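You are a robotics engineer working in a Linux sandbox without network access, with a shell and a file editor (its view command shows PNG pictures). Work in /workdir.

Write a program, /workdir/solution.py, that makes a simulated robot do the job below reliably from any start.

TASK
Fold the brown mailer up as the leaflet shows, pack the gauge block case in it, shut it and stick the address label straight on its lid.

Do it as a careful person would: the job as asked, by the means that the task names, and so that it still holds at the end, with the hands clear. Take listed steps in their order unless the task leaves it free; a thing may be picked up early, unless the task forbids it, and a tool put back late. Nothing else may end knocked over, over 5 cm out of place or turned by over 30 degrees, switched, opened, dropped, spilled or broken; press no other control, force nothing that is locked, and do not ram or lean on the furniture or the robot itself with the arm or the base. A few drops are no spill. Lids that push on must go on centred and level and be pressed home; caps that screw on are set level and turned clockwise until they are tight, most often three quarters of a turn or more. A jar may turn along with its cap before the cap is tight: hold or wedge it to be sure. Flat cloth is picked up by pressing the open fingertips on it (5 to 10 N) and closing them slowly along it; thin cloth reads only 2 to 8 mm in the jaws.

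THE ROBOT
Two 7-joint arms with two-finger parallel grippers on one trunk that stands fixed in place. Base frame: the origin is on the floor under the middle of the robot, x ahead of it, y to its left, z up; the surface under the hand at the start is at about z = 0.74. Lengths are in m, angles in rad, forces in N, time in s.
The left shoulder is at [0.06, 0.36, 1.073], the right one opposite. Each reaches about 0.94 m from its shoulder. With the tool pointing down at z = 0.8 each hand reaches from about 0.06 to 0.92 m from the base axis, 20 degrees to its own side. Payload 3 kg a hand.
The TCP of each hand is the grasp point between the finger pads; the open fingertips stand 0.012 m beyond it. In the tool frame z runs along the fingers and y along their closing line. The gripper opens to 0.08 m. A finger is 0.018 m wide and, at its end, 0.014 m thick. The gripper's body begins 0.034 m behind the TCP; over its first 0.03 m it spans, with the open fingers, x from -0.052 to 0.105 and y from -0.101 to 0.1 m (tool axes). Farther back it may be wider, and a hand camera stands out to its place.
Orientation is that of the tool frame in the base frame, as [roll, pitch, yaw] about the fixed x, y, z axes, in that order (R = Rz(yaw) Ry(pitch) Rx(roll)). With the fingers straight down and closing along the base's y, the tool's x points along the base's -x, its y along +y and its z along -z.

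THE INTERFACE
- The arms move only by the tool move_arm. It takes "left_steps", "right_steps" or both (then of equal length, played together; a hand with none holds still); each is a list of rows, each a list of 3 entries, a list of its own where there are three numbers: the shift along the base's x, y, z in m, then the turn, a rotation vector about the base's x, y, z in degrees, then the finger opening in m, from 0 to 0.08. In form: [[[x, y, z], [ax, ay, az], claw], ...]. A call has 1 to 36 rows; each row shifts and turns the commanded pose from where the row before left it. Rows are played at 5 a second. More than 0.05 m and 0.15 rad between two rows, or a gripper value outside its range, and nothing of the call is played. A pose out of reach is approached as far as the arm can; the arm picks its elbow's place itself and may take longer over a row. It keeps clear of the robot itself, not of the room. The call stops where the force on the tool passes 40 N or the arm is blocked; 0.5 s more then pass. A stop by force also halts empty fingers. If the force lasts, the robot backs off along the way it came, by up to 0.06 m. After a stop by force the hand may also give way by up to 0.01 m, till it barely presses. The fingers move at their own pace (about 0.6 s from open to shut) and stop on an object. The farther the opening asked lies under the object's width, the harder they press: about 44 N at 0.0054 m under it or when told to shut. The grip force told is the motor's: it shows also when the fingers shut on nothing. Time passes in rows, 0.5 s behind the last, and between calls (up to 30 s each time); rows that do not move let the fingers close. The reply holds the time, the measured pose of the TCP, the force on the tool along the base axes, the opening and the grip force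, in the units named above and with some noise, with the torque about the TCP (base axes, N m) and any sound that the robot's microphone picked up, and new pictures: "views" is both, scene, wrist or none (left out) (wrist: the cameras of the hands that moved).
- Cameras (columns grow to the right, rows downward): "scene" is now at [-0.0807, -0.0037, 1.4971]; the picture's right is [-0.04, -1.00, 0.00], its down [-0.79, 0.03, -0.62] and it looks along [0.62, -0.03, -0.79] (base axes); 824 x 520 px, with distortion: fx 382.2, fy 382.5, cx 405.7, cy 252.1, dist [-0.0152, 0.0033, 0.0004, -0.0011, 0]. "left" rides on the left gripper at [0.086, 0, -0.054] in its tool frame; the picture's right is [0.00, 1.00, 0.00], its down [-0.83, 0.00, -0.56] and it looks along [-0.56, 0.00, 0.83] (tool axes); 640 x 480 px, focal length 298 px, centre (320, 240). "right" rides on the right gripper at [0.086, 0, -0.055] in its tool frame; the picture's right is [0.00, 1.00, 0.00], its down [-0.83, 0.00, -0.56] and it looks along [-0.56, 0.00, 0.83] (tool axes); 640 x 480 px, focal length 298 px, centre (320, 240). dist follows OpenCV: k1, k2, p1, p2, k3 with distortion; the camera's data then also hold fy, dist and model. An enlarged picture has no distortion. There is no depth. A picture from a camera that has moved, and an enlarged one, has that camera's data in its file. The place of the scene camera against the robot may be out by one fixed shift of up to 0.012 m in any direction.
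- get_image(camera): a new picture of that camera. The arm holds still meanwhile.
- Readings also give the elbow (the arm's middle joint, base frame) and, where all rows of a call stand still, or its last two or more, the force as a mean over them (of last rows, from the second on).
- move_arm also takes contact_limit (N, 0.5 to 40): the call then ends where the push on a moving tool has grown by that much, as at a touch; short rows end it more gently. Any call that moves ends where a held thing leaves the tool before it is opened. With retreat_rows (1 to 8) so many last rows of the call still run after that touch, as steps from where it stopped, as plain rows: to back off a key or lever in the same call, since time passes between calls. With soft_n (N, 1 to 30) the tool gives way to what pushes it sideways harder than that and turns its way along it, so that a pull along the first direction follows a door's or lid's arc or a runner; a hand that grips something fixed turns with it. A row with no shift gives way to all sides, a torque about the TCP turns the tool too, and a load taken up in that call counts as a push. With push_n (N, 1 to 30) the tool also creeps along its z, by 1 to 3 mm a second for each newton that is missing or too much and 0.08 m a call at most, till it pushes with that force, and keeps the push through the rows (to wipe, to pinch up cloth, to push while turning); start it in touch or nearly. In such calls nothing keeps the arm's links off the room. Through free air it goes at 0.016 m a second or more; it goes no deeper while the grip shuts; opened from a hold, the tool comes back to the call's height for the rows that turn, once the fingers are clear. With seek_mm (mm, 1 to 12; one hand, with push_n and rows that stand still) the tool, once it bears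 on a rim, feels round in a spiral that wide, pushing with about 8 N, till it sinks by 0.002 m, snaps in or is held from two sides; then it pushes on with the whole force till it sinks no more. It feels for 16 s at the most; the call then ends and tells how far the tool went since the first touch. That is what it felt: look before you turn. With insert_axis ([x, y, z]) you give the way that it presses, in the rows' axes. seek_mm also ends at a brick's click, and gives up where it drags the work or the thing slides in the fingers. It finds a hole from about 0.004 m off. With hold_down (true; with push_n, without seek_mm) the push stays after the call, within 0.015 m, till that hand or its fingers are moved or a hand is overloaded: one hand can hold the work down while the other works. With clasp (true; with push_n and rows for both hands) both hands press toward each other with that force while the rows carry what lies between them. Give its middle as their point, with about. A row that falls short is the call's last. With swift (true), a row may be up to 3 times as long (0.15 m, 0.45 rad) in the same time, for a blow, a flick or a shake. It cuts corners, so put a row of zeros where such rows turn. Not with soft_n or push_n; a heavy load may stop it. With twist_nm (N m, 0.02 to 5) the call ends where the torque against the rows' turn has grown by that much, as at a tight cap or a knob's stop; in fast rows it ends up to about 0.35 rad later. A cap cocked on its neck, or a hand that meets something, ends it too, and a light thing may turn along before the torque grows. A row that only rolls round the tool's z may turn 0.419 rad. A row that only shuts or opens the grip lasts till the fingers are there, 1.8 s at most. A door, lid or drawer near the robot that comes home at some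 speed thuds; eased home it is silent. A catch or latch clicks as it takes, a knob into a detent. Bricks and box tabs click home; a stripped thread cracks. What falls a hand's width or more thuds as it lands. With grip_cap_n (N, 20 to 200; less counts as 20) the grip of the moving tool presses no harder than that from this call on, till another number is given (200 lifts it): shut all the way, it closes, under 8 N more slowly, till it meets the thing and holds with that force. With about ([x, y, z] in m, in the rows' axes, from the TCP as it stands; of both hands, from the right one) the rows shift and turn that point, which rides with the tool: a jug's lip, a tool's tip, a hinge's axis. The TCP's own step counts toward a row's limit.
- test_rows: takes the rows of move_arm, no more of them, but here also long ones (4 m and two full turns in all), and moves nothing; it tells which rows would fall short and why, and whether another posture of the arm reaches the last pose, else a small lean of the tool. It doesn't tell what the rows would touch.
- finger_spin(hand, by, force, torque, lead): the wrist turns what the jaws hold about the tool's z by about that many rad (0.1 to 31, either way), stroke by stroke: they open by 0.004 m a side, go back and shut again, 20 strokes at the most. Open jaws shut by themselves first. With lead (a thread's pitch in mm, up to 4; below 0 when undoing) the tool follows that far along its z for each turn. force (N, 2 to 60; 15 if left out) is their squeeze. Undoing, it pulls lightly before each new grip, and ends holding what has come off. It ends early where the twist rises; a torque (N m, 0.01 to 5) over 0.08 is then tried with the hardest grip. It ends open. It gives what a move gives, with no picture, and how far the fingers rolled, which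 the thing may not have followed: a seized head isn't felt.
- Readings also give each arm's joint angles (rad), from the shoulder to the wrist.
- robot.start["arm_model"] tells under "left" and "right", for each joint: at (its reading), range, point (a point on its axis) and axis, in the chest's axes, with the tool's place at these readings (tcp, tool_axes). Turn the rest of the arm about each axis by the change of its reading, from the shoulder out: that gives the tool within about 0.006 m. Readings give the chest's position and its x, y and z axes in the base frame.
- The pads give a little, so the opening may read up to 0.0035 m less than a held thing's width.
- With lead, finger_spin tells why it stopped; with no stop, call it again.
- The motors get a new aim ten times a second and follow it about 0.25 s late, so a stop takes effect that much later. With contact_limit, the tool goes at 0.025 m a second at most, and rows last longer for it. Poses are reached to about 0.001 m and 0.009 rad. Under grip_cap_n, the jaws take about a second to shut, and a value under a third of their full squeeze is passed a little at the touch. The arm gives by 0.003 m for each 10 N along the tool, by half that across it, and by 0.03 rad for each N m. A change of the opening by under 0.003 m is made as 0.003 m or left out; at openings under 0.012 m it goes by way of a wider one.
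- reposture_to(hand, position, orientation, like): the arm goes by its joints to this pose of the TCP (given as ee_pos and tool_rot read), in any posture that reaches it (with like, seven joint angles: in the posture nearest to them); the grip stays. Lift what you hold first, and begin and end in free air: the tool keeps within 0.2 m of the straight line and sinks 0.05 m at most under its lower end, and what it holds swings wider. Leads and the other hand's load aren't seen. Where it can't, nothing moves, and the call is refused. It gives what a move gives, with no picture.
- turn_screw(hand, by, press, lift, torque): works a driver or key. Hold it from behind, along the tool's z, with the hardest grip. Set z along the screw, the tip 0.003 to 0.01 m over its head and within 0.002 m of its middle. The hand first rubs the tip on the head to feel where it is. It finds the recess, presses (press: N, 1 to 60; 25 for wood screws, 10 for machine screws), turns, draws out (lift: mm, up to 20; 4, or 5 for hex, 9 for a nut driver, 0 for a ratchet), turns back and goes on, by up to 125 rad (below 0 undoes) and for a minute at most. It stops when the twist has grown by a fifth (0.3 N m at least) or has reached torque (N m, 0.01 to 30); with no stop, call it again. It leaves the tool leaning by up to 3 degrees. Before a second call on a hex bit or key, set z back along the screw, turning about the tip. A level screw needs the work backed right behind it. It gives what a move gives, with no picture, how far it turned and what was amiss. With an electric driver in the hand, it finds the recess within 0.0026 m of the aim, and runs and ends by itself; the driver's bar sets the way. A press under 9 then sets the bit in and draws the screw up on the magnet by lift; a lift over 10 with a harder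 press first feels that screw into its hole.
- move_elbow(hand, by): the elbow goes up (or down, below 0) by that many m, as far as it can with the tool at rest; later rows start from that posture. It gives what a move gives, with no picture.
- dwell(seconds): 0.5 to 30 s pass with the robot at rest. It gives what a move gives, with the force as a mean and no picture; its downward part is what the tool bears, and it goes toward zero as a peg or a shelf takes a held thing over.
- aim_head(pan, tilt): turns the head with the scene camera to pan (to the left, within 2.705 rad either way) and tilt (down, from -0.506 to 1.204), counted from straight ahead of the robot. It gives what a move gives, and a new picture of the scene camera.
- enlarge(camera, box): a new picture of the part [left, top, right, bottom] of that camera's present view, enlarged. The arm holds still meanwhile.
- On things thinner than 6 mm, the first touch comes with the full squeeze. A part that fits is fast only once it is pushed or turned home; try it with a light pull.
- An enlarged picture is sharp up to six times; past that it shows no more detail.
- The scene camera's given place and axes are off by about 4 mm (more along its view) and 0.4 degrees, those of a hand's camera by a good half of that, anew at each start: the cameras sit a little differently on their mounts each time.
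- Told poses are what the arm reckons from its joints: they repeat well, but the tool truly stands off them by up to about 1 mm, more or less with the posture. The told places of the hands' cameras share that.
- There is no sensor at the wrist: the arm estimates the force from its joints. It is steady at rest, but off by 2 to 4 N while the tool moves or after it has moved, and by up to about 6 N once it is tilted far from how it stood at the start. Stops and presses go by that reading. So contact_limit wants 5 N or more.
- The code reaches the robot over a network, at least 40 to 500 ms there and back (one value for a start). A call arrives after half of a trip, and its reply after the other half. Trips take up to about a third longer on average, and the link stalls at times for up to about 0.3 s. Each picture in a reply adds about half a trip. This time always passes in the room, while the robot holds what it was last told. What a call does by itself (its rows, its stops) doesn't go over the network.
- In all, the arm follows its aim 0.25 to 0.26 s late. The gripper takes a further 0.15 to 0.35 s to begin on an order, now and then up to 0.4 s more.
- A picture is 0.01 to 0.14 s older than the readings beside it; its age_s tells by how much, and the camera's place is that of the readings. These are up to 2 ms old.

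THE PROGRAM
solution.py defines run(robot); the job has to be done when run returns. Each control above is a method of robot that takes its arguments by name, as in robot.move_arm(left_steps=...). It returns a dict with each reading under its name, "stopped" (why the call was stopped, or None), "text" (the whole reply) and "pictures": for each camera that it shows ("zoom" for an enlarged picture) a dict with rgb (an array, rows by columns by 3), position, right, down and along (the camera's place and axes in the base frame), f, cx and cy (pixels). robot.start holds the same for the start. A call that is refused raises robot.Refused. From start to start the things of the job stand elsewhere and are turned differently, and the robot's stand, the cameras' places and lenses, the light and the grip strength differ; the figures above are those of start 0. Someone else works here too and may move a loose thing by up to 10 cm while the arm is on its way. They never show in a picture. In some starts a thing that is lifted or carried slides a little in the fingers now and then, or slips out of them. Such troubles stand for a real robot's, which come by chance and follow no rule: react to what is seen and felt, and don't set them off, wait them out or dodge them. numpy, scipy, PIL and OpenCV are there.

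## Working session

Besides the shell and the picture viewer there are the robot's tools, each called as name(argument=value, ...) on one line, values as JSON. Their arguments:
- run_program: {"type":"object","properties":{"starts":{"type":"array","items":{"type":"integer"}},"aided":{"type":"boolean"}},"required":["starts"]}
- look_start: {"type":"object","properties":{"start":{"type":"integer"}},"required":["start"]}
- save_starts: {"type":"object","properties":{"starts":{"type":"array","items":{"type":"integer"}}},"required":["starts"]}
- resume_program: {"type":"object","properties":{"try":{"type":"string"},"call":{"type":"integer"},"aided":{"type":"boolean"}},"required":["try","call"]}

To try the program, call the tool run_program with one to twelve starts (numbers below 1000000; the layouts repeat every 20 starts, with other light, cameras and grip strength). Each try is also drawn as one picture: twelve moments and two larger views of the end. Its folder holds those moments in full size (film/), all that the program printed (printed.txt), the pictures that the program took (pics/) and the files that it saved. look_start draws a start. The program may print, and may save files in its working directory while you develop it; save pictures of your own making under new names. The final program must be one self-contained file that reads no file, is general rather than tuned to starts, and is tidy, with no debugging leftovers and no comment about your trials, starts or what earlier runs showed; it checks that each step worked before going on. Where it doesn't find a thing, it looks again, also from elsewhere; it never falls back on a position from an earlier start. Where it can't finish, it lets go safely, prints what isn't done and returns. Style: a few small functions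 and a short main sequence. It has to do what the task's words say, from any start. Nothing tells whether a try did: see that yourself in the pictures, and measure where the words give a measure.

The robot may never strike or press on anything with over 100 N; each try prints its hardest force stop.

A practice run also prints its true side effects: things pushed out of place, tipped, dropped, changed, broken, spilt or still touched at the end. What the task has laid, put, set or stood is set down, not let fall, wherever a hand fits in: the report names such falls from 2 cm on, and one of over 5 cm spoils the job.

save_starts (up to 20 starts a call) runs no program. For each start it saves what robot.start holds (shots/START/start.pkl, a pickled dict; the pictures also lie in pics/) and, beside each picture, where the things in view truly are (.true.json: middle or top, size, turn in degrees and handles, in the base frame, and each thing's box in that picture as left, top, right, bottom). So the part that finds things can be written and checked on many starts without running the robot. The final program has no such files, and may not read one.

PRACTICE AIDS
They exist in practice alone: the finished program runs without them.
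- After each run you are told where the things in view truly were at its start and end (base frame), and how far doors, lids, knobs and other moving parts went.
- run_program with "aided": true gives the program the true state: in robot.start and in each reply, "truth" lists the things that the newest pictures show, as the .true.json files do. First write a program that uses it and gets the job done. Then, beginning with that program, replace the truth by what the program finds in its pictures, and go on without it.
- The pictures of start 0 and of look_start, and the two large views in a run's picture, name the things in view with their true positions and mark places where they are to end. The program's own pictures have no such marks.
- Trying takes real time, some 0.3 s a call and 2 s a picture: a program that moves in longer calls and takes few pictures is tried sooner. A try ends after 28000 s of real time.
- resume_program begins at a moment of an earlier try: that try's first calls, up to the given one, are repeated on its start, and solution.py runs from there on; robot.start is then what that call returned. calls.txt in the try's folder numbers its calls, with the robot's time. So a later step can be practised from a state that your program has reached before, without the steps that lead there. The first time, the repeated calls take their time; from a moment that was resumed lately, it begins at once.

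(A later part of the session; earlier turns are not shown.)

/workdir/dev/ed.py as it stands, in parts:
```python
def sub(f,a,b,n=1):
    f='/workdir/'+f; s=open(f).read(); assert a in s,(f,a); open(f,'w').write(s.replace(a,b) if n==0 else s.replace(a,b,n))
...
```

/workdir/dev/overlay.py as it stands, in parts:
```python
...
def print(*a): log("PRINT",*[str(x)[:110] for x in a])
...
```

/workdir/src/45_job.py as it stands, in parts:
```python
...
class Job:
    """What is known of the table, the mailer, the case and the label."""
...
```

```bash
cd /workdir; cat src/60_pack.py src/70_main.py; cat dev/overlay.py; cat dev/mk.sh dev/log.sh dev/bad.sh
```

```text
# ---------------------------------------------------------------- packing and labelling

CASE_GRIP = tip_at((35, 0, 1), tool(0, 0, 20.5))
LABEL_SPOT = np.array([19, 0, 0])
SLANTED = Rotation.from_euler("xyz", (34.6, -17.1, -11.5), degrees=True)


def carrying(middle, R=Rotation.identity(), opening=0):
    """The hand with the gripped case's middle at this point."""
    return Pose(np.array(middle) + R.apply(CASE_GRIP.p), R * CASE_GRIP.R, opening)


INTO_TRAY = [carrying(spot, SLANTED) for spot in ((0, -62, 110), (0, -10, 90), (0, 3, 60), (0, 4, 45))]


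def case_grip(job, case):
    """The right hand's best way from gripping the case by one end to the front of the tray, and its merit."""
    goal, options = np.r_[job.box.point([0, -130, 0])[:2], (job.box.yaw + 290) % 360 - 290], []
    for half_turn in (0, 180):
        first = np.r_[case.origin[:2], (case.yaw + half_turn + 290) % 360 - 290]
        way = [Frame(*place).pose(carrying((0, 0, 112))) for place in np.linspace(first, goal, 6)]
        options.append((job.hands[RIGHT], [Frame(*first).pose(carrying((0, 0, 12), opening=80)), *way]))
    return handiest(options, job.room.clearance(job.loose()[1:] + [job.box.point(s) for s in job.mailer().slabs if s[..., 2].max() < 60]))


def free_case(job, distance=80):
    """Pushes the case out to where there is room to grip it."""
    clearance, picks = job.room.clearance(job.loose()[1:] + list(map(job.box.point, job.mailer().slabs))), []
    for way, half in ((0, 67.5), (90, 26), (180, 67.5), (270, 26)):
        goal = Frame(*job.case.point(distance * heading(way))[:2], job.case.yaw)
        paths = [[job.case.pose(against(travel * heading(way) + 9 * UP, -heading(way), tool(way + spin, way, lean),
                                        0 if spin % 180 else 90 - half, 0, 15)) for travel in (-half - 8, distance - half, 0 - half)]
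                 for spin in (0, 90, 180, 270) for lean in (0, 22)]
        hand, path, merit = handiest([(job.hands[RIGHT], path) for path in paths], clearance)
        room = min(clearance(underside([CASE]), goal.place), job.room.behind_edge(goal.origin) - 70)
        picks.append((min(merit, room / 30, 0.6) + 0.3 * np.clip(case_grip(job, goal)[2], -1, 0.8), path))
    path = max(picks, key=lambda pick: pick[0])[1]
    hand.prepare(Frame(), path)
    hand.descend(path[0])
    hand.go(*path[1:], step=6)
    hand.rise()


def grip_slide(view, hand):
    """How far the case has slid along itself in the fingers; Trouble if it hangs too far off to be packed."""
    pose = hand.measured()

    def predict(slide):
        case = turn("y", slide[2]).apply(CASE.reshape(-1, 3) - [35, 0, 12]) + [35 + slide[0], 0, slide[1]]
        return [[view.project(pose.p + (pose.R * CASE_GRIP.R.inv()).apply(case - CASE_GRIP.p).reshape(-1, 2, 3))]]

    slide, share = match([view], predict, [0, 0, 0], [6, 3, 5], (30, 14, 6), GAUGE_CASE.contrast)
    if share < 0.35 or np.abs(slide / [14, 8, 13]).max() > 1:
        raise Trouble("the case has slid in the fingers")
    return slide[0]


def take_case(job):
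    """Gets the right hand round the case; gives the way from there to the front of the tray."""
    for _ in range(4):
        job.case = job.locate(GAUGE_CASE)
        hand, path, merit = case_grip(job, job.case)
        if merit > 0.4:
            break
        free_case(job)
    hand.prepare(Frame(), path + [job.box.pose(pose) for pose in INTO_TRAY])
    hand.descend(path[0].backed(60))
    job.recognise(GAUGE_CASE, job.case, hand)
    hand.reach(path[0])
    return path


def pack_case(job):
    """Lowers the case slantwise, so that the hand fits in beside the lid, and lets go once it is on the floor."""
    left, right = job.hands.values()
    picking = hand_parts([job.label.pose(on_label(y, 75, 46, LEFT)) for y in (-60, -28)])
    make_room(job, [(right, [carrying((0, -130, 112)), *INTO_TRAY]),
                    (left, [behind_lid(0, 5).backed(60), *map(behind_lid, sweep(0, 97, 20))]),
                    (right, [before_tuck(2, 66, 5).backed(60), before_tuck(2, 110), before_tuck(65, 119)])],
              [job.case.point(block(330, 220, 0, 200)), *[part for part in picking if part[:, 2].min() < 65]])
    path = take_case(job)
    right.jaws(0, 3)
    if not 45 < right.measured().opening < 56:
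        raise Trouble("the case is not between the fingers")
    try:
        right.go(path[1], step=15)
        grip_slide(job.view(right.name), right)
        right.go(*path[2:], job.box.pose(INTO_TRAY[0]), step=20)
        view = job.view(right.name)
        job.confirm(view)
        along = grip_slide(view, right)
        inward = [job.box.pose(pose.moved(x=-along / 2)) for pose in INTO_TRAY]
        right.go(inward[1], step=20)
        right.go(inward[2], step=5)
        right.go(inward[3], step=2)
    except Trouble:
        put_back(job, path)
        raise
    right.jaws(58, 4)
    right.go(inward[1].opened(58), job.box.pose(carrying((0, -100, 160), SLANTED, 58)), step=10)


def put_back(job, path):
    """Sets the case down where it came from, if the right hand still has it."""
    hand = job.hands[RIGHT]
    if 45 < hand.measured().opening < 56:
        way = [*map(job.box.pose, INTO_TRAY[1::-1]), *path[:0:-1]]
        nearest = np.argmin([np.linalg.norm(pose.p - hand.aim.p) for pose in way])
        hand.go(*[pose.moved(z=25) for pose in way[nearest:]], step=20)
        hand.go(path[0].opened(0).moved(z=30), step=10)
        hand.go(path[0].opened(0).moved(z=1), step=3, contact_limit=15)


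def case_packed(job):
    with suppress(Trouble):
        case = find_near(GAUGE_CASE, [job.zoom(job.box.point([0, 0, 30]), 120)], job.box.place)
        return np.all(np.abs(job.box.local(case.point(CASE))[..., :2]) < [86, 58])
    return False


def on_label(y, z, pitch, camera_side, opening=0):
    """The fingertips at this spot of the label's middle line, pointing along it and down by pitch."""
    return tip_at((0, y, z), tool(mirror(camera_side, 0), 270, 90 - pitch), opening)


def label_paths(job):
    """The handiest hand and its ways to take the label and to lay it on the lid, in the frames of either."""
    clearance, target, picks = job.room.clearance([]), Frame(*job.box.point(LABEL_SPOT)[:2], job.box.yaw), []
    for hand, side, pitch in product(job.hands.values(), HANDS, (46, 54)):
        take = [on_label(y, z, pitch, side, w) for y, z, w in ((-58, 115, 30), (-58, 83, 30), (-28, 75, 30), (-28, 90, 0), (-34, 135, 0))]
        take = [on_label(20, 252, 46, side, 30), *take, on_label(20, 252, 46, side)]
        lay = [on_label(y, z, 48, side) for y, z in ((-8, 135), (-8, 106), (-8, 99), (-15, 84), (-19, 73), (-21, 66))]
        merit = min(handiness(hand, list(map(frame.pose, path)), clearance) for frame, path in ((job.label, take), (target, lay)))
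        picks.append((min(merit, 0.7) - pitch / 80, hand, take, lay))
    return max(picks, key=lambda pick: pick[0])[1:]


def stick_label(job):
    """Takes the label by its free end, lays its far end on the lid, lowers the rest and peels the finger off."""
    job.label = job.locate(WAITING_LABEL)
    hand, take, lay = label_paths(job)
    target = Frame(*job.box.point(LABEL_SPOT)[:2], job.box.yaw)
    hand.prepare(job.label, take)
    hand.go(take[1])
    job.extra('label near', hand)
    hand.go(take[2], step=15)
    job.extra('label nearer', hand)
    hand.go(take[3], step=5)
    hand.jaws(12, 3)
    hand.jaws(0, 3)
    hand.go(*take[4:6], step=4)
    hand.go(take[6], step=20)
    hand.prepare(target, lay)
    other = job.hands[-hand.side]
    other.prepare(target, [Pose(np.array([-hand.side * 130, 60, 270.0]), tool(mirror(-hand.side, 20), mirror(-hand.side, 0), 5), 80)])
    hand.go(lay[0], step=15)
    job.extra('label held', hand, other)
    hand.go(lay[1], step=15)
    hand.go(*lay[2:], step=3)
    hand.jaws(10, 3)
    hand.go(hand.here.moved(y=-22), step=1.5)
    hand.go(hand.here.backed(40), step=10)


def press_label(job):
    hand = job.hands[RIGHT]
    dabs = [tip_at((19 + x, y, 48.6 - 0.05 * (52.5 - y)), tool(0)) for x in (-19, 0, 19) for y in (27, 9, -9, -27)]
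    job.prepare({hand: dabs})
    hand.descend(dabs[0].raised(58))
    hand.go(*[pose for dab in dabs for pose in (dab.raised(58), dab.raised(52), dab, dab, dab, dab.raised(58))], step=6)


# ---------------------------------------------------------------- the job

Step = namedtuple("Step", "words action folds slack check", defaults=({}, 0, lambda job: True))
STEPS = [
    Step("raise the front wall", raise_front, {"front": 46}, 20),
    Step("crease the front wall", crease_front, {"front": 89, "left front ear": -22, "right front ear": -22}, 12),
    Step("raise the back wall", crack_back, {"floor": 0, "back": 19}, 6),
    Step("crease the back wall", crease_back, {"floor": 0, "back": 88, "left back ear": -15, "right back ear": -15}, 12),
    *[Step(f"fold the {HANDS[side]} {name} ear", partial(fold_ear, side=side, end=end), {f"{HANDS[side]} {name} ear": 89}, 15)
      for side in (RIGHT, LEFT) for name, end in (("back", 1), ("front", -1))],
    *[Step(f"roll the {name} wall", partial(roll_side, side=side), {f"{name} wall": 90, f"{name} rim": 85, f"{name} liner": 95}, 10)
      for side, name in HANDS.items()],
    *[Step(f"fold the {HANDS[side]} wing", partial(fold_wing, side=side), {f"{HANDS[side]} wing": 92}, 10) for side in (RIGHT, LEFT)],
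    Step("pack the case", pack_case, check=case_packed),
    Step("fold the tuck flap", fold_tuck, {"lid": 0, "tuck": 63}, 12),
    Step("shut the lid", shut_lid, {"lid": 90, "tuck": 88}, 6),
    Step("stick the label on", stick_label),
    Step("press the label down", press_label),
]


def withdraw(job):
    """Lets go of the card and takes the hands away, the one that was at work first."""
    for hand in sorted(job.hands.values(), key=lambda hand: hand is not job.link.mover) * 2:
        with suppress(Trouble):
            if hand.aim.p[2] < HOVER - 5:
                hand.go(hand.here.moved(z=3), step=2, yielding=True)
                hand.jaws(max(hand.aim.opening, 60), 3, yielding=True, grip_cap_n=200)
                hand.go(hand.here.backed(50), step=10, yielding=True)
            hand.park()


def attempt(job, step):
    """Does a step and looks whether it worked; if not, does it again."""
    job.shunned.clear()
    for _ in range(5):
        try:
            step.action(job)
        except Trouble as trouble:
            print(f"Trying to {step.words}: {trouble}")
            if isinstance(trouble, OutOfReach):
                job.shunned.append(job.box.place)
            withdraw(job)
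        job.look(step.folds)
        if all(job.folds[name] > angle - step.slack for name, angle in step.folds.items() if angle > 0) and step.check(job):
            return
    raise Trouble(f"every try to {step.words} failed")


def get_ready(job):
    for pan, tilt in ((0, 0.88), (0.12, 0.82), (-0.12, 0.82), (0, 0.94)):
        with suppress(Trouble):
            return job.survey(pan, tilt)
    raise Trouble("the mailer, the case and the label are not all to be seen")


def run(robot):
    job, remaining = Job(robot), list(STEPS)
    try:
        get_ready(job)
        while remaining:
            attempt(job, remaining[0])
            remaining.pop(0)
        print("The mailer is folded, packed, shut and labelled.")
    except Trouble as trouble:
        print(f"Stopping, because {trouble}. Not done: {', '.join(step.words for step in remaining)}.")
    withdraw(job)

# ======== development overlay
import builtins, pickle, base64, traceback
np.set_printoptions(precision=1,suppress=True,linewidth=220)
_LOG=open('log.txt','w')
def log(*a):
    _LOG.write(' '.join(f'{x:.2f}' if isinstance(x,float) else str(x) for x in a)+'\n'); _LOG.flush()
def print(*a): log("PRINT",*[str(x)[:110] for x in a])
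NAMES={'front':'front wall','back':'back wall','lid':'lid','tuck':'tuck flap'}
for _n in('left','right'):
    NAMES.update({f'{_n} back ear':f'{_n} back ear',f'{_n} front ear':f'{_n} front ear',f'{_n} wall':f'{_n} outer wall',f'{_n} rim':f'{_n} wall top',f'{_n} liner':f'{_n} inner wall',f'{_n} wing':f'{_n} lid wing'})
def short(n): return ''.join(w[0] for w in NAMES[n].split()).upper()
TRUTH={}; DEV=dict(use_truth=False,n=0,verbose=False,save=True,fresh=set())
def tframe(name):
    t=TRUTH[name]; return np.array([t['centre'][0]*1e3,t['centre'][1]*1e3,t['yaw']])
def tfolds(): return {k:TRUTH['brown mailer '+v]['now'] for k,v in NAMES.items() if 'brown mailer '+v in TRUTH}
def fstr(f,keys=None): return ' '.join(f'{short(k)}={f[k]:.0f}' for k in (keys or NAMES) if k in f and (keys or abs(f[k])>1.5))
def place(F): return np.r_[F.origin[:2],F.yaw]
def dpl(a,b,m=360): d=a-b; d[2]=(d[2]+m/2)%m-m/2; return d
def note(st):
    DEV['fresh']={t['name'] for t in st.get('truth') or []}
    for t in st.get('truth') or []:
        if sum(u['name']==t['name'] for u in st['truth'])>1 or t['name']=='setting ring': continue
        o=TRUTH.get(t['name'])
        if o and 'centre' in t and not t['name'].startswith('brown mailer') and np.linalg.norm(np.subtract(o['centre'],t['centre']))>.004 and t['name'] not in DEV.get('held',()):
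            log(f"@{st['clock']} MOVED",t['name'],o['centre'],o.get('yaw'),'->',t['centre'],t.get('yaw'),t.get('tilt'),st['left_ee_pos'],st['right_ee_pos'])
        if o and t['name']=='brown mailer' and np.linalg.norm(np.subtract(o['centre'],t['centre']))>.008 and min(st[h+'_ee_pos'][2] for h in('left','right'))>.81:
            log(f"@{st['clock']} BOX JUMP",o['centre'],o['yaw'],'->',t['centre'],t['yaw'],st['left_ee_pos'],st['right_ee_pos'])
        TRUTH[t['name']]=t
_call=Link.call
def call(self,control,**a):
    st=_call(self,control,**a); note(st)
    for l in st.get('text','').split('\n'):
        if l and not l.startswith(('clock','left_','right_','chest','head','left joints','right joints','stopped: None','taken','stops so far','truth')) and 'times; it has' not in l: log(f"@{st['clock']} >>",l.replace('approached as far as the arm can','').replace('; the commanded pose is now the measured one','').replace('the force on the tool passed its limit','force').split('(the readings')[0][:130])
    if control=='move_arm':
        for h in self.hands.values():
            f=np.linalg.norm(h.reading('contact_force'))
            if f>DEV.get('fmax',(0,))[0]: DEV['fmax']=(round(float(f)),h.name,f"@{st['clock']}")
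        if DEV['verbose']: log(f"  @{st['clock']}",*[x for h in self.hands.values() if h.name+'_steps' in a for x in(h.name[0],h.frame.local(h.measured().p),'f',h.force(),'w',round(h.measured().opening,1))],fstr(tfolds(),DEV.get('show')),tframe('brown mailer') if TRUTH else '')
    return st
Link.call=call
_postures=Hand.postures
def postures(self,*a):
    q,e=_postures(self,*a); DEV['ease']=e[0]; return q,e
Hand.postures=postures
_site=better_site
def better_site(job,*a):
    r=_site(job,*a)
    if r is not None and DEV.get('sites'): log('   site',DEV.get('step'),job.box.place,'->',r,*DEV.pop('merits',()))
    return r
_prepare=Hand.prepare
def prepare(self,frame,path,out=0):
    try: _prepare(self,frame,path,out)
    finally:
        if DEV.get('ease',1)<0.3: log('   ease',DEV.get('step'),self.name,float(DEV['ease']),len(path))
Hand.prepare=prepare
_feel=Hand.feel_table
def feel(self,pose):
    r=_feel(self,pose)
    if abs(r-0.3)>0.8: log('   table',self.name,float(r),self.force())
    return r
Hand.feel_table=feel
def save_views(job,views,tag,**more):
    if not DEV['save']: return
    DEV['n']+=1
    pickle.dump(dict(tag=tag,views=[(v.camera,{**v.picture,'rgb':cv2.imencode('.png',v.picture['rgb'])[1]},cv2.imencode('.png',np.uint8(v.hidden))[1]) for v in views],errors=job.errors,box=place(job.box),folds=dict(job.folds),truth=dict(TRUTH),tfolds=tfolds(),fresh=DEV['fresh'],clock=job.link.state['clock'],**more),open(f"look{DEV['n']:02d}.pkl",'wb'))
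def save_state(job):
    pickle.dump(dict(errors=job.errors,folds=job.folds,frames={k:place(getattr(job,k)) for k in('box','case','label')},room=(job.room.edge,job.room.slant,cv2.imencode('.png',np.uint8(job.room.heights/10))[1].tobytes()),openings={s:h.aim.opening for s,h in job.hands.items()}),open(f"state_{job.link.state['clock']}.pkl",'wb'))
def resume(robot):
    DEV['which'],blob=STATES[min(STATES,key=lambda t:abs(t-robot.start['clock']))]
    d=pickle.loads(base64.b64decode(blob)); robot.start.setdefault('arm_model',d['arm_model']); job=Job(robot); note(robot.start)
    job.errors.update(d['errors']); job.folds=d['folds']
    for k,v in d['frames'].items(): setattr(job,k,Frame(*v))
    job.room=Room.__new__(Room); job.room.edge,job.room.slant=d['room'][:2]; job.room.heights=10.*cv2.imdecode(np.frombuffer(d['room'][2],np.uint8),0)
    for h in job.hands.values():
        h.frame=job.box
        if h.aim.opening<6: h.aim=h.aim.opened(0)
    job.scene=job.view('scene'); return job
def snap(job,tag,centre=(0,0,40),r=130,hands=()):
    save_views(job,[job.zoom(job.box.point(centre),r),*[job.view(h) for h in hands]],tag,hands=hands_of(job))
def step(words): return next(s for s in STEPS if words in s.words)
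_cal=Job.calibrate
def calibrate(self,views):
    save_views(self,[self.scene,*views],'calibrate'); _cal(self,views)
    log('calibrated',*[np.round(e,2).tolist() for e in self.errors.values()],'box err',dpl(place(self.box),tframe('brown mailer')) if TRUTH else '')
Job.calibrate=calibrate
_views=Job.views
def views(self):
    v=_views(self); DEV['views']=v; return v
Job.views=views
_look=Job.look
_fit=fit_mailer
def fit_mailer(views,place,folds,expected):
    r=_fit(views,place,folds,expected); DEV['share']=float(r[2])
    if r[2]<.55:
        log('   low share',*r[::2],fstr(r[1]))
        if TRUTH and DEV['use_truth'] and TRUTH['brown mailer']['centre'][2]<.76: return tframe('brown mailer'),{**r[1],**tfolds()},1
    return r
def look(self,changed={}):
    before=dict(self.folds); b0=place(self.box); DEV['views']=None
    try: r=_look(self,changed)
    finally:
        if DEV['views']: save_views(self,DEV['views'],DEV.get('step',''),changed=dict(changed),before=before,box0=b0)
    keys=[k for k in changed if k in NAMES]
    if TRUTH:
        tf=tfolds(); e=dpl(place(self.box),tframe('brown mailer')); bad=[k for k in tf if abs(self.folds[k]-tf[k])>7 and 'rim' not in k and 'liner' not in k]
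        msg=f"@{self.link.state['clock']} {DEV.get('step','')}: {fstr(tf,keys) if keys else 'moved'}",'err',e,*[f'{short(k)}{tf[k]:.0f}{self.folds[k]-tf[k]:+.0f}' for k in bad],*([DEV['share']] if DEV['share']<.7 else []),'F',DEV.pop('fmax',(0,))[0]
        if keys or bad or np.abs(e).max()>2.5 or 'label' in msg[0] or 'case' in msg[0]: log(*msg)
        if DEV['use_truth'] and (bad or np.abs(e).max()>4): log('   OVERRIDE'); self.box=Frame(*tframe('brown mailer')); self.folds.update(tf)
    else: log(f"@{self.link.state['clock']} {DEV.get('step','')}:",place(self.box),fstr(self.folds,keys) if keys else 'moved',DEV['share'],'F',DEV.pop('fmax',(0,))[0])
    save_state(self); return r
Job.look=look
_locate=Job.locate
def locate(self,thing):
    F=_locate(self,thing); log('located',thing.name,place(F),'err',dpl(place(F),tframe(thing.name),180) if thing.name in TRUTH else ''); return F
Job.locate=locate
_handiest=handiest
def handiest(options,clearance):
    r=_handiest(options,clearance)
    if DEV.get('step','')[:4] in('stic',) and r[2]<.4: log('   handiest',r[0].name,[i for i,o in enumerate(options) if o[1] is r[1]],float(r[2]))
    return r
_cage=cage
def cage(job,frames):
    r=_cage(job,frames); return r
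def steps(job,todo):
    for s in todo:
        DEV['step']=s.words.replace('the ',''); DEV['held']={'pack':['gauge block case'],'stic':['address label']}.get(s.words[:4],[])
        try:
            attempt(job,s)
        except Trouble as e: log('GAVE UP',s.words,e); return
        except Exception: log(f"@{job.link.state['clock']} FAILED",DEV['step'],fstr(tfolds()),traceback.format_exc(-3)); return
_withdraw=withdraw
def withdraw(job):
    log('   at',*[f'{f.name}:{f.lineno}' for f in traceback.extract_tb(__import__('sys').exc_info()[2])[1:-2]],fstr(tfolds()),tframe('brown mailer') if TRUTH else '',*[x for h in job.hands.values() for x in (job.box.local(h.measured().p),h.force())]); _withdraw(job)
def hands_of(job): return {h.name:(h.measured().p,h.measured().R.as_rotvec(),h.measured().opening) for h in job.hands.values()}
def extra(job,tag,*hands):
    V=[job.view(h.name) for h in hands]+[job.zoom(hands[0].measured().p,170)]
    save_views(job,V,tag,hands=hands_of(job),case=job.case.place,label=job.label.place)
    t=TRUTH.get('gauge block case' if 'case' in tag else 'address label'); m=hands[0].measured()
    if t: log('   ',tag,m.R.inv().apply(to_mm(t['centre'])-m.p),t.get('yaw'),t.get('tilt'),'w',m.opening)
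Job.extra=extra
_confirm=Job.confirm
def confirm(self,view):
    save_views(self,[view],'confirm '+DEV.get('step',''),hands=hands_of(self))
    _confirm(self,view)
Job.confirm=confirm
_slide=grip_slide
def grip_slide(view,hand):
    job=DEV['job']; save_views(job,[view],'slide',hands=hands_of(job)); t=TRUTH.get('gauge block case'); m=hand.measured()
    try: r=_slide(view,hand)
    except Trouble: r=None; raise
    finally: log('   slide',r,'true',t and (m.R*CASE_GRIP.R.inv()).inv().apply(to_mm(t['centre'])-m.p)+CASE_GRIP.p,t and t['tilt'])
    return r
_follow=Job.follow
def follow(self,folds):
    b=self.box; _view=Job.view; V=[]
    Job.view=lambda s,c:(V.append(_view(s,c)),V[-1])[1]
    try: _follow(self,folds)
    finally: Job.view=_view
    save_views(self,V,'follow',box0=b.place,changed=folds)
    log('   follow',b.local(self.box.origin)[:2],self.box.yaw-b.yaw,'true',*([b.local(np.r_[tframe('brown mailer')[:2],0])[:2],dpl(tframe('brown mailer'),b.place)[2],fstr(tfolds(),['lid','tuck'])] if TRUTH else []))
Job.follow=follow
_init=Job.__init__
def init(self,robot): _init(self,robot); DEV['job']=self; note(robot.start)
Job.__init__=init
def END(job):
    if not TRUTH: return
    B=Frame(*tframe('brown mailer'))
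    log('END',*[x for n in('address label','gauge block case') for x in (n[:5],B.local(to_mm(TRUTH[n]['centre'])),dpl(tframe(n),B.place,180)[2],TRUTH[n].get('tilt'))],fstr(tfolds()))
#!/bin/bash
# mk.sh [run:start call]...: solution.py = sources + overlay + stdin; embeds the states saved at or before those calls (picked by clock in resume)
cd /workdir; { cat src/*.py dev/overlay.py; echo "STATES={}"; while [ -n "$1" ]; do python3 dev/state.py $1 $2; shift; shift; done; cat -; } > solution.py; python3 -m py_compile solution.py
#!/bin/bash
cd /workdir; d=${2:-$(ls -dt runs/* | head -1)}; date +%T; python3 - $d ${1:-220} <<'P'
import sys,re,glob
d=sys.argv[1]; C=[(int(l.split()[0]),float(l.split()[1])) for l in open(d+'/calls.txt') if l[0].isdigit()]
for l in open(glob.glob(d+'/**/log.txt',recursive=True)[0]):
    l=re.sub(r'@([\d.]+)',lambda m:'#%d'%min(C,key=lambda c:abs(c[1]-float(m[1])))[0],l.rstrip())
    print(re.sub(r' +',' ',l)[:int(sys.argv[2])])
P
#!/bin/bash
# bad.sh run width starts...: only the unusual lines
r=$1; w=$2; shift; shift; for s in "$@"; do echo == $s; dev/log.sh 400 runs/${r}_start$s | tail -n +2 | grep -v "^calib\|^located\|^ *\^\|^ *~\|^ File\|^$" | grep -v -E "^#[0-9]+ (raise|crease|fold (right|left) (back|front)).*err \[[^]]*\] F [0-9]+$" | sed 's/Trying to //; s/\.\([] ]\)/\1/g' | cut -c1-$w; done
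```

```bash
cd /workdir; cat dev/fake.py; echo ------; cat dev/f3.py; echo -----; cat dev/layouts.py | head -50; echo ----; cat dev/ed.py; nproc; free -g
```

```text
"""Kinematic stand-in for the robot, to catch programming errors and check sites offline."""
import sys,os,pickle,time; sys.path.insert(0,'/workdir/dev'); os.chdir('/tmp')
from layouts import truth
import glob
for f in sorted(glob.glob('/workdir/src/*.py')): exec(open(f).read().replace('    return places[best] if','    DEV["merits"]=np.round([now,merits[best]],2).tolist()\n    if merits[best]<.5: log("   tight",DEV["step"],*DEV["merits"])\n    return places[best] if'))
exec(open('/workdir/dev/overlay.py').read()); log=builtins.print; DEV['save']=False; DEV['sites']=1
class Fake:
    class Refused(Exception): pass
    def __init__(s,n): s.start=pickle.load(open(f'/workdir/shots/{n}/start.pkl','rb')); s.st=dict(s.start,text='',clock=0); s.rows=0
    def move_arm(s,**a):
        for h in('left','right'):
            for d,r,w in a.get(h+'_steps',[]):
                assert np.linalg.norm(d)<.05 and np.linalg.norm(np.radians(r))<.15 and 0<=w<=.08,(d,r,w)
                s.st[h+'_ee_pos']=np.add(s.st[h+'_ee_pos'],d); s.st[h+'_tool_rot']=(Rotation.from_rotvec(r,degrees=True)*Rotation.from_euler('xyz',s.st[h+'_tool_rot'])).as_euler('xyz')
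                s.st[h+'_gripper_width']=max(w,.05 if DEV.get('step')=='pack case' and h=='right' else .002); s.rows+=1
        return s.st
    def reposture_to(s,hand,position,orientation,like): s.st.update({hand+'_ee_pos':position,hand+'_tool_rot':orientation,hand+'_joint angles':like}); return s.st
    def dwell(s,seconds): return s.st
Hand.press=lambda self,pose,*a:self.descend(pose)
Job.look=lambda self,changed={}:(self.folds.update(changed),self.stand_back())
Job.follow=lambda *a:0; grip_slide=lambda *a:np.zeros(3); find_near=lambda t,v,p,r=0:Frame(*p); STEPS[:]=[s._replace(check=lambda j:True) for s in STEPS]; Job.extra=lambda *a:0; Job.view=lambda *a:0; Job.confirm=lambda *a:0
Hand.feel_table=lambda s,p:(s.descend(p),0)[1]
Job.locate=lambda self,thing:self.case if thing is GAUGE_CASE else self.label
_fc=free_case
def free_case(job):
    P=[]; _p=Hand.prepare; Hand.prepare=lambda s,f,path,out=0:(P.extend(path),_p(s,f,path)); _fc(job); Hand.prepare=_p
    d=P[1].p-P[2].p; log('   push',d,P[0].R.apply([1,0,0]),P[0].R.apply(UP),DEV['ease']); job.case=Frame(*job.case.origin[:2]+d[:2],job.case.yaw)
def setup(n):
    T=truth(n); job=Job(Fake(n)); fr=lambda k:np.array([T[k]['centre'][0]*1e3,T[k]['centre'][1]*1e3,T[k]['yaw']])
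    job.box,job.case,job.label=[Frame(*fr(k)) for k in('brown mailer','gauge block case','address label')]
    V=[View(c,job.link.state['pictures'][c],job.errors) for c in job.errors]; _cal(job,V)
    job.room=Room(V[0],[*map(job.box.point,job.mailer().slabs),*job.loose()]); return job
if __name__=='__main__':
    for n in map(int,sys.argv[1:]):
        t0=time.time(); job=setup(n); print('=====',n,'edge',job.room.edge,place(job.box))
        steps(job,STEPS)
        log('rows',job.link.robot.rows,'cpu',time.time()-t0)
------
exec(open('/workdir/dev/fake.py').read().split("if __name__")[0]); DEV['sites']=0
Job.recognise=lambda *a:0
_cg=case_grip; depth=[0]
def case_grip(job,case):
    r=_cg(job,case)
    if case is job.case:
        cl=job.room.clearance(job.loose()[1:] + [job.box.point(s) for s in job.mailer().slabs if s[..., 2].max() < 60])
        builtins.print('   grip',case.place.round(),'cam',round(np.degrees(np.arctan2(*r[1][0].R.apply([1,0,0])[1::-1]))),'merit %.2f ease %.2f'%(r[2],DEV['ease']),'gaps',[int(cl(underside(hand_parts([p])),[0,0,0])) for p in r[1][:4]])
    return r
for n in map(int,sys.argv[1:]):
    job=setup(n)
    for s in STEPS[:12]: job.folds.update(s.folds)
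    job.box=Frame(job.room.edge+170,-20,-90); DEV['step']='pack case'; builtins.print('==',n,job.room.edge)
    try: pack_case(job)
    except Trouble as e: builtins.print(e)
    builtins.print('   box',job.box.place)
-----
import sys; sys.path.insert(0,'/workdir/dev')
from rect import *
import pickle
def truth(s):
    T={}
    for c in ['scene','left','right']:
        for t in json.load(open(f'/workdir/shots/{s}/pics/000_{c}.true.json'))['things']: T[t['name']]=t
    return T
if __name__=='__main__':
    S=360; out=[]
    for s in range(20):
        c=load(f'shots/{s}/pics/000_scene.png')
        Y,X=np.meshgrid(np.arange(0.5,-0.55,-1/S),np.arange(0.95,0.15,-1/S)); u=proj(c,np.stack([X,Y,X*0+.74],-1)).astype(np.float32)
        im=cv2.remap(c['rgb'][:,:,::-1].copy(),u[...,0],u[...,1],cv2.INTER_LINEAR)
        P=lambda x,y:(int((0.5-y)*S),int((0.95-x)*S))
        for x in np.arange(.2,.95,.1): cv2.line(im,P(x,.5),P(x,.48),(0,0,255),1); cv2.putText(im,f'{x:.1f}',P(x,.48),0,.3,(0,0,255))
        for y in np.arange(-.5,.5,.1): cv2.line(im,P(.15,y),P(.18,y),(0,0,255),1+(abs(y)<.01))
        for k,t in truth(s).items():
            if 'size' in t and 'centre' in t:
                a=np.radians(t['yaw']); e=np.array([np.cos(a),np.sin(a)]); f=np.array([-e[1],e[0]])
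                cv2.polylines(im,[np.array([P(*(t['centre'][:2]+i*e*t['size'][0]/2+j*f*t['size'][1]/2)) for i,j in((1,1),(1,-1),(-1,-1),(-1,1))])],True,(0,255,0),1)
        cv2.putText(im,str(s),(30,20),0,.7,(255,0,0),2); out.append(im)
    cv2.imwrite('dev/m.png',np.vstack([np.hstack(out[i:i+5]) for i in range(0,20,5)]))
----
def sub(f,a,b,n=1):
    f='/workdir/'+f; s=open(f).read(); assert a in s,(f,a); open(f,'w').write(s.replace(a,b) if n==0 else s.replace(a,b,n))
def cut(f,a,b,new):
    f='/workdir/'+f; s=open(f).read(); i=s.index(a); j=s.index(b,i) if b else len(s); open(f,'w').write(s[:i]+new+s[j:])
2
               total        used        free      shared  buff/cache   available
Mem:               3           0           3           0           0           3
Swap:              0           0           0
```

```bash
cd /workdir; python3 - <<'E'
import sys; sys.path.insert(0,'dev')
from ed import *
sub('dev/fake.py','grip_slide=lambda *a:np.zeros(3);','grip_slide=lambda *a:0; Job.recognise=lambda *a:0;')
E
(timeout 500 python3 dev/f3.py 0 1 2 3 4 5 6 7 8 9 > /tmp/a.out 2>&1 &  timeout 500 python3 dev/f3.py 10 11 12 13 14 15 16 17 18 19 > /tmp/b.out 2>&1; wait); cat /tmp/a.out /tmp/b.out | cut -c1-150
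```

```text
== 0 298.0
   tight pack case -0.5 0.44
   tight pack case 0.44 0.44
   grip [ 558. -265. -106.] cam -106 merit -0.50 ease -1.98 gaps [-28, 62, 49, 73]
   push [22.1 76.9  0. ] [ 0.3  0.9 -0.4] [-0.1 -0.4 -0.9] 0.5713703440064085
   grip [ 580. -188. -106.] cam -106 merit 1.00 ease -1.61 gaps [33, 100, 100, 100]
   box [523.   26.7 -76.3]
== 1 398.0
   grip [ 679. -288.  -70.] cam 110 merit 0.37 ease 0.37 gaps [60, 100, 100, 100]
   push [-27.4  75.2   0. ] [-0.3  0.9  0. ] [ 0.  0. -1.] 1.2345708002451405
   grip [ 652. -213.  -70.] cam -70 merit 1.00 ease -0.02 gaps [32, 51, 90, 100]
   box [523.   -6.7 -72.9]
== 2 400.0
   grip [ 811. -262.  168.] cam 168 merit 0.03 ease -9.87 gaps [-9, -9, 4, 33]
   push [16.6 78.3  0. ] [ 0.2  1.  -0. ] [ 0. -0. -1.] 0.5127253452003304
   grip [ 828. -184.  168.] cam 168 merit 1.00 ease -13.99 gaps [71, 71, 66, 81]
   box [525.   10.  -72.9]
== 3 298.0
   grip [ 638. -160.  154.] cam -26 merit 1.00 ease 1.18 gaps [32, 43, 76, 100]
   box [483.  126.7 -76.3]
== 4 350.0
   grip [ 610. -372.   55.] cam 55 merit 0.90 ease 1.07 gaps [21, 21, 73, 100]
   box [485.   10.  -76.3]
== 5 346.0
   grip [ 575. -328.   11.] cam 11 merit 1.00 ease 0.98 gaps [62, 80, 100, 100]
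   box [511.   -6.7 -72.9]
== 6 248.0
   grip [ 520. -303.  168.] cam -12 merit 1.00 ease 1.06 gaps [39, 100, 100, 100]
   box [443.   43.3 -72.9]
== 7 398.0
   grip [ 733. -317.   11.] cam -169 merit 0.71 ease 1.21 gaps [14, 14, 82, 100]
   box [523.   26.7 -79.7]
== 8 246.0
   grip [ 532. -291. -147.] cam 33 merit 0.99 ease 0.99 gaps [62, 100, 100, 100]
   box [481.  -23.3 -69.4]
== 9 396.0
   grip [ 665. -314.  -58.] cam 122 merit 0.49 ease 0.49 gaps [92, 100, 100, 100]
   box [521.   10.  -76.3]
== 10 248.0
   grip [ 518. -189.  150.] cam -30 merit 1.00 ease 1.21 gaps [28, 71, 100, 100]
   box [533.   60.  -69.4]
== 11 302.0
   grip [ 521. -216.   39.] cam 39 merit 1.00 ease 1.03 gaps [62, 100, 100, 100]
   box [487.   60.  -72.9]
== 12 398.0
   grip [ 662. -272.  170.] cam 170 merit 0.98 ease 1.18 gaps [23, 25, 58, 97]
   box [523.   -6.7 -72.9]
== 13 250.0
   grip [ 594. -193.  -79.] cam -79 merit 0.03 ease -0.99 gaps [-9, 89, 47, 40]
   push [78.5 15.3  0. ] [ 0.2 -1.   0. ] [-0.4 -0.1 -0.9] 1.2346161437792391
   grip [ 673. -178.  -79.] cam -79 merit 1.00 ease 0.04 gaps [50, 100, 90, 66]
   box [425.   76.7 -72.9]
== 14 294.0
   grip [ 670. -329.   71.] cam -109 merit 0.16 ease 0.80 gaps [-4, -4, 47, 100]
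   push [26.  75.6  0. ] [0.3 0.9 0. ] [ 0. -0. -1.] 0.6624174103465585
   grip [ 696. -253.   71.] cam -109 merit 0.77 ease 0.81 gaps [16, 25, 76, 100]
   box [464. -20. -90.]
== 15 348.0
   grip [ 609. -285.  -30.] cam 150 merit 0.93 ease 0.93 gaps [33, 50, 60, 88]
   box [503.   -6.7 -72.9]
== 16 300.0
   grip [ 600. -144.   31.] cam 31 merit 1.00 ease 1.22 gaps [28, 28, 61, 100]
   box [485.   76.7 -76.3]
== 17 296.0
   grip [ 599. -235.  111.] cam -69 merit 1.00 ease 1.28 gaps [32, 100, 100, 100]
   box [481.   43.3 -72.9]
== 18 352.0
   grip [ 590. -266. -172.] cam 8 merit 0.16 ease 1.22 gaps [-4, 65, 100, 94]
   push [79.2 11.1  0. ] [-0.1  1.   0. ] [ 0.  0. -1.] 0.8188607007585118
   grip [ 669. -255. -172.] cam 8 merit 0.44 ease 1.22 gaps [4, 14, 46, 100]
   box [527.   60.  -79.7]
== 19 398.0
   grip [ 643. -216.  -71.] cam 109 merit -0.16 ease -0.16 gaps [11, 100, 100, 100]
   push [75.6 26.   0. ] [-0.3  0.9  0. ] [-0.4 -0.1 -0.9] 0.9952927718849596
   grip [ 719. -190.  -71.] cam -71 merit 1.00 ease 0.30 gaps [28, 61, 75, 70]
   box [563.   43.3 -72.9]
```

```bash
cd /workdir; python3 dev/layouts.py; python3 -c "
import cv2; print(cv2.imread('dev/m.png').shape)"
```

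```text
(1152, 1890, 3)
```

View /workdir/dev/m.png

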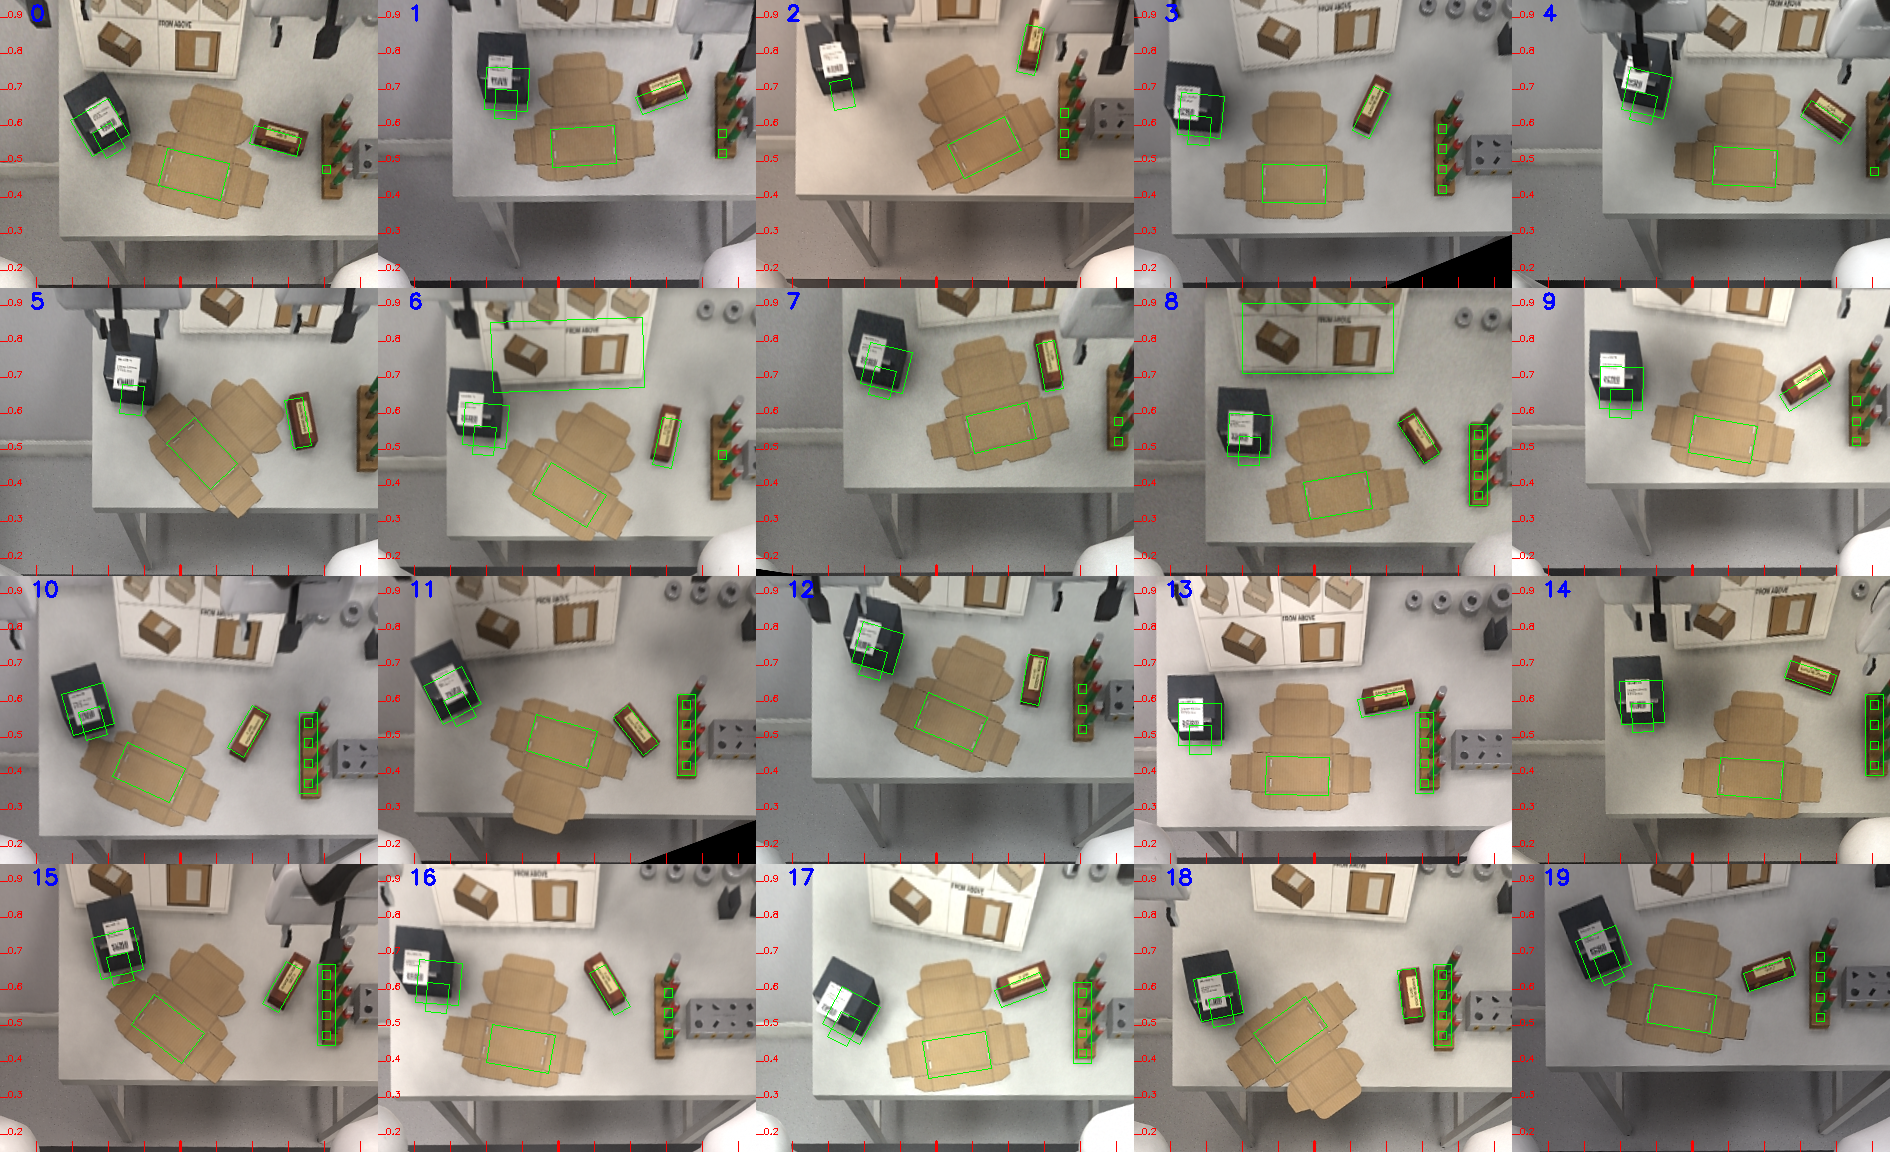

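```bash
cd /workdir; sed -n '/^STATES=/,$p' solution.py | cut -c1-260; ls runs | tail -9; grep -h "stuck\|STUCK" runs/083_start*/log.txt runs/083_start*/*/log.txt 2>/dev/null | head -20
```

```text
STATES={}
class Done(Exception): pass
def run(robot):
    global ON_CARD
    job=Job(robot); get_ready(job); L,R=job.hands.values(); DEV['held']=['gauge block case','address label']
    try:
        DEV['step']='case'
        path=take_case(job); log('refined',dpl(job.case.place,tframe('gauge block case'),180)); R.jaws(0,3)
        try:
            R.go(path[1],step=15); grip_slide(job.view('right'),R); R.go(path[2],path[1],step=20); grip_slide(job.view('right'),R)
        except Trouble as e: log('T',e)
        put_back(job,path); log('back',R.force(),R.measured().p[2]-path[0].p[2]); withdraw(job); job.case=job.locate(GAUGE_CASE)
    except Exception: log(traceback.format_exc(-2)); withdraw(job)
    job.look(); steps(job,STEPS[:2]); DEV['step']='pinch'; out={}
    try:
        make_room(job,[(L,[CARRYING_TRAY.backed(60),CARRYING_TRAY])]); R.park(); home=job.box.place.copy()
        L.prepare(Frame(),[job.box.pose(CARRYING_TRAY)])
        for k in range(24):
            ON_CARD=(0,.6,1.6)[k%3]; job.box=Frame(*tframe('brown mailer')); goal=Frame(*home+np.array([0,12,6])*(-1)**k)
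            L.pinch(job.box.pose(CARRYING_TRAY.moved(y=-40*heading(tfolds()['front'])[0])),0); w=L.measured().opening; f=float(L.reading('finger_force'))
            L.go(*[F.pose(CARRYING_TRAY.moved(z=6).opened(ON_CARD)) for F in (job.box,goal,goal,goal,goal)],step=4); L.go(L.here.moved(z=-5.5),step=2); w2=L.measured().opening
            L.jaws(30); off=lambda:goal.local(np.r_[tframe('brown mailer')[:2],0])[1]; stuck=abs(off())>7
            out.setdefault(ON_CARD,[]).append(f'{w:.1f}/{w2:.1f}'+'!'*int(stuck))
            if k<3: log('pinch',ON_CARD,w,f,dpl(tframe('brown mailer'),goal.place))
            if stuck:
                log('STUCK',ON_CARD,w,w2,off(),L.force()); f0=L.force()
                L.go(L.here.moved(z=-6),step=1,yielding=True); log(' down',L.force()-f0); o=off(); L.jaws(16,3,yielding=True); log(' narrower',off()-o)
                if abs(off()-o)>4:
                    L.go(L.here.moved(z=6),step=1,yielding=True); job.box=Frame(*tframe('brown mailer')); hold=holding(55,88,tool(0,0,27),80); R.prepare(job.box,[hold],40); R.press(hold,15)
                    L.jaws(40,3,yielding=True); log(' held',L.force()-f0,fstr(tfolds())); L.go(L.here.backed(40),step=5,yielding=True); R.park()
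            L.go(L.here.backed(50).opened(30),step=15,yielding=True)
    except Exception: log(traceback.format_exc(-2))
    for k,v in out.items(): log(k,*v)
    withdraw(job); DEV['step']='stick'; job.box=Frame(*tframe('brown mailer'))
    def ex(job,tag,*hands):
        extra(job,tag,*hands)
        if tag=='label held': raise Done
    Job.extra=ex
    try: stick_label(job)
    except Done: pass
    except Exception: log(traceback.format_exc(-2))
082_start21
083_start1
083_start13
083_start17
083_start22
083_start25
083_start29
083_start36
083_start4
STUCK 1.60 2.90 2.90 -11.33 [-1.4  0.4 -1.8]
STUCK 1.60 2.90 2.90 -11.43 [ 0.4  1.1 -0.9]
STUCK 0 2.60 2.60 -11.31 [ 1.6 -1.3  0.6]
STUCK 0 2.60 2.60 12.99 [ 0.4 -0.9  1.9]
STUCK 1.60 2.90 2.90 -10.14 [-1.6  0.7  2.2]
STUCK 0.60 2.60 2.60 -11.03 [-0.2  0.7  0.2]
STUCK 0.60 2.70 2.70 13.10 [ 0.4 -0.3  0.3]
STUCK 1.60 2.90 2.90 -10.94 [ 0.3  0.4 -0.3]
STUCK 0.60 2.50 2.50 12.66 [-0.3 -0.5 -0.3]
STUCK 1.60 3.10 3.10 7.72 [-0.8  0.3  1.2]
STUCK 0 2.70 2.70 -7.02 [ 1.9 -0.6 -0.3]
```

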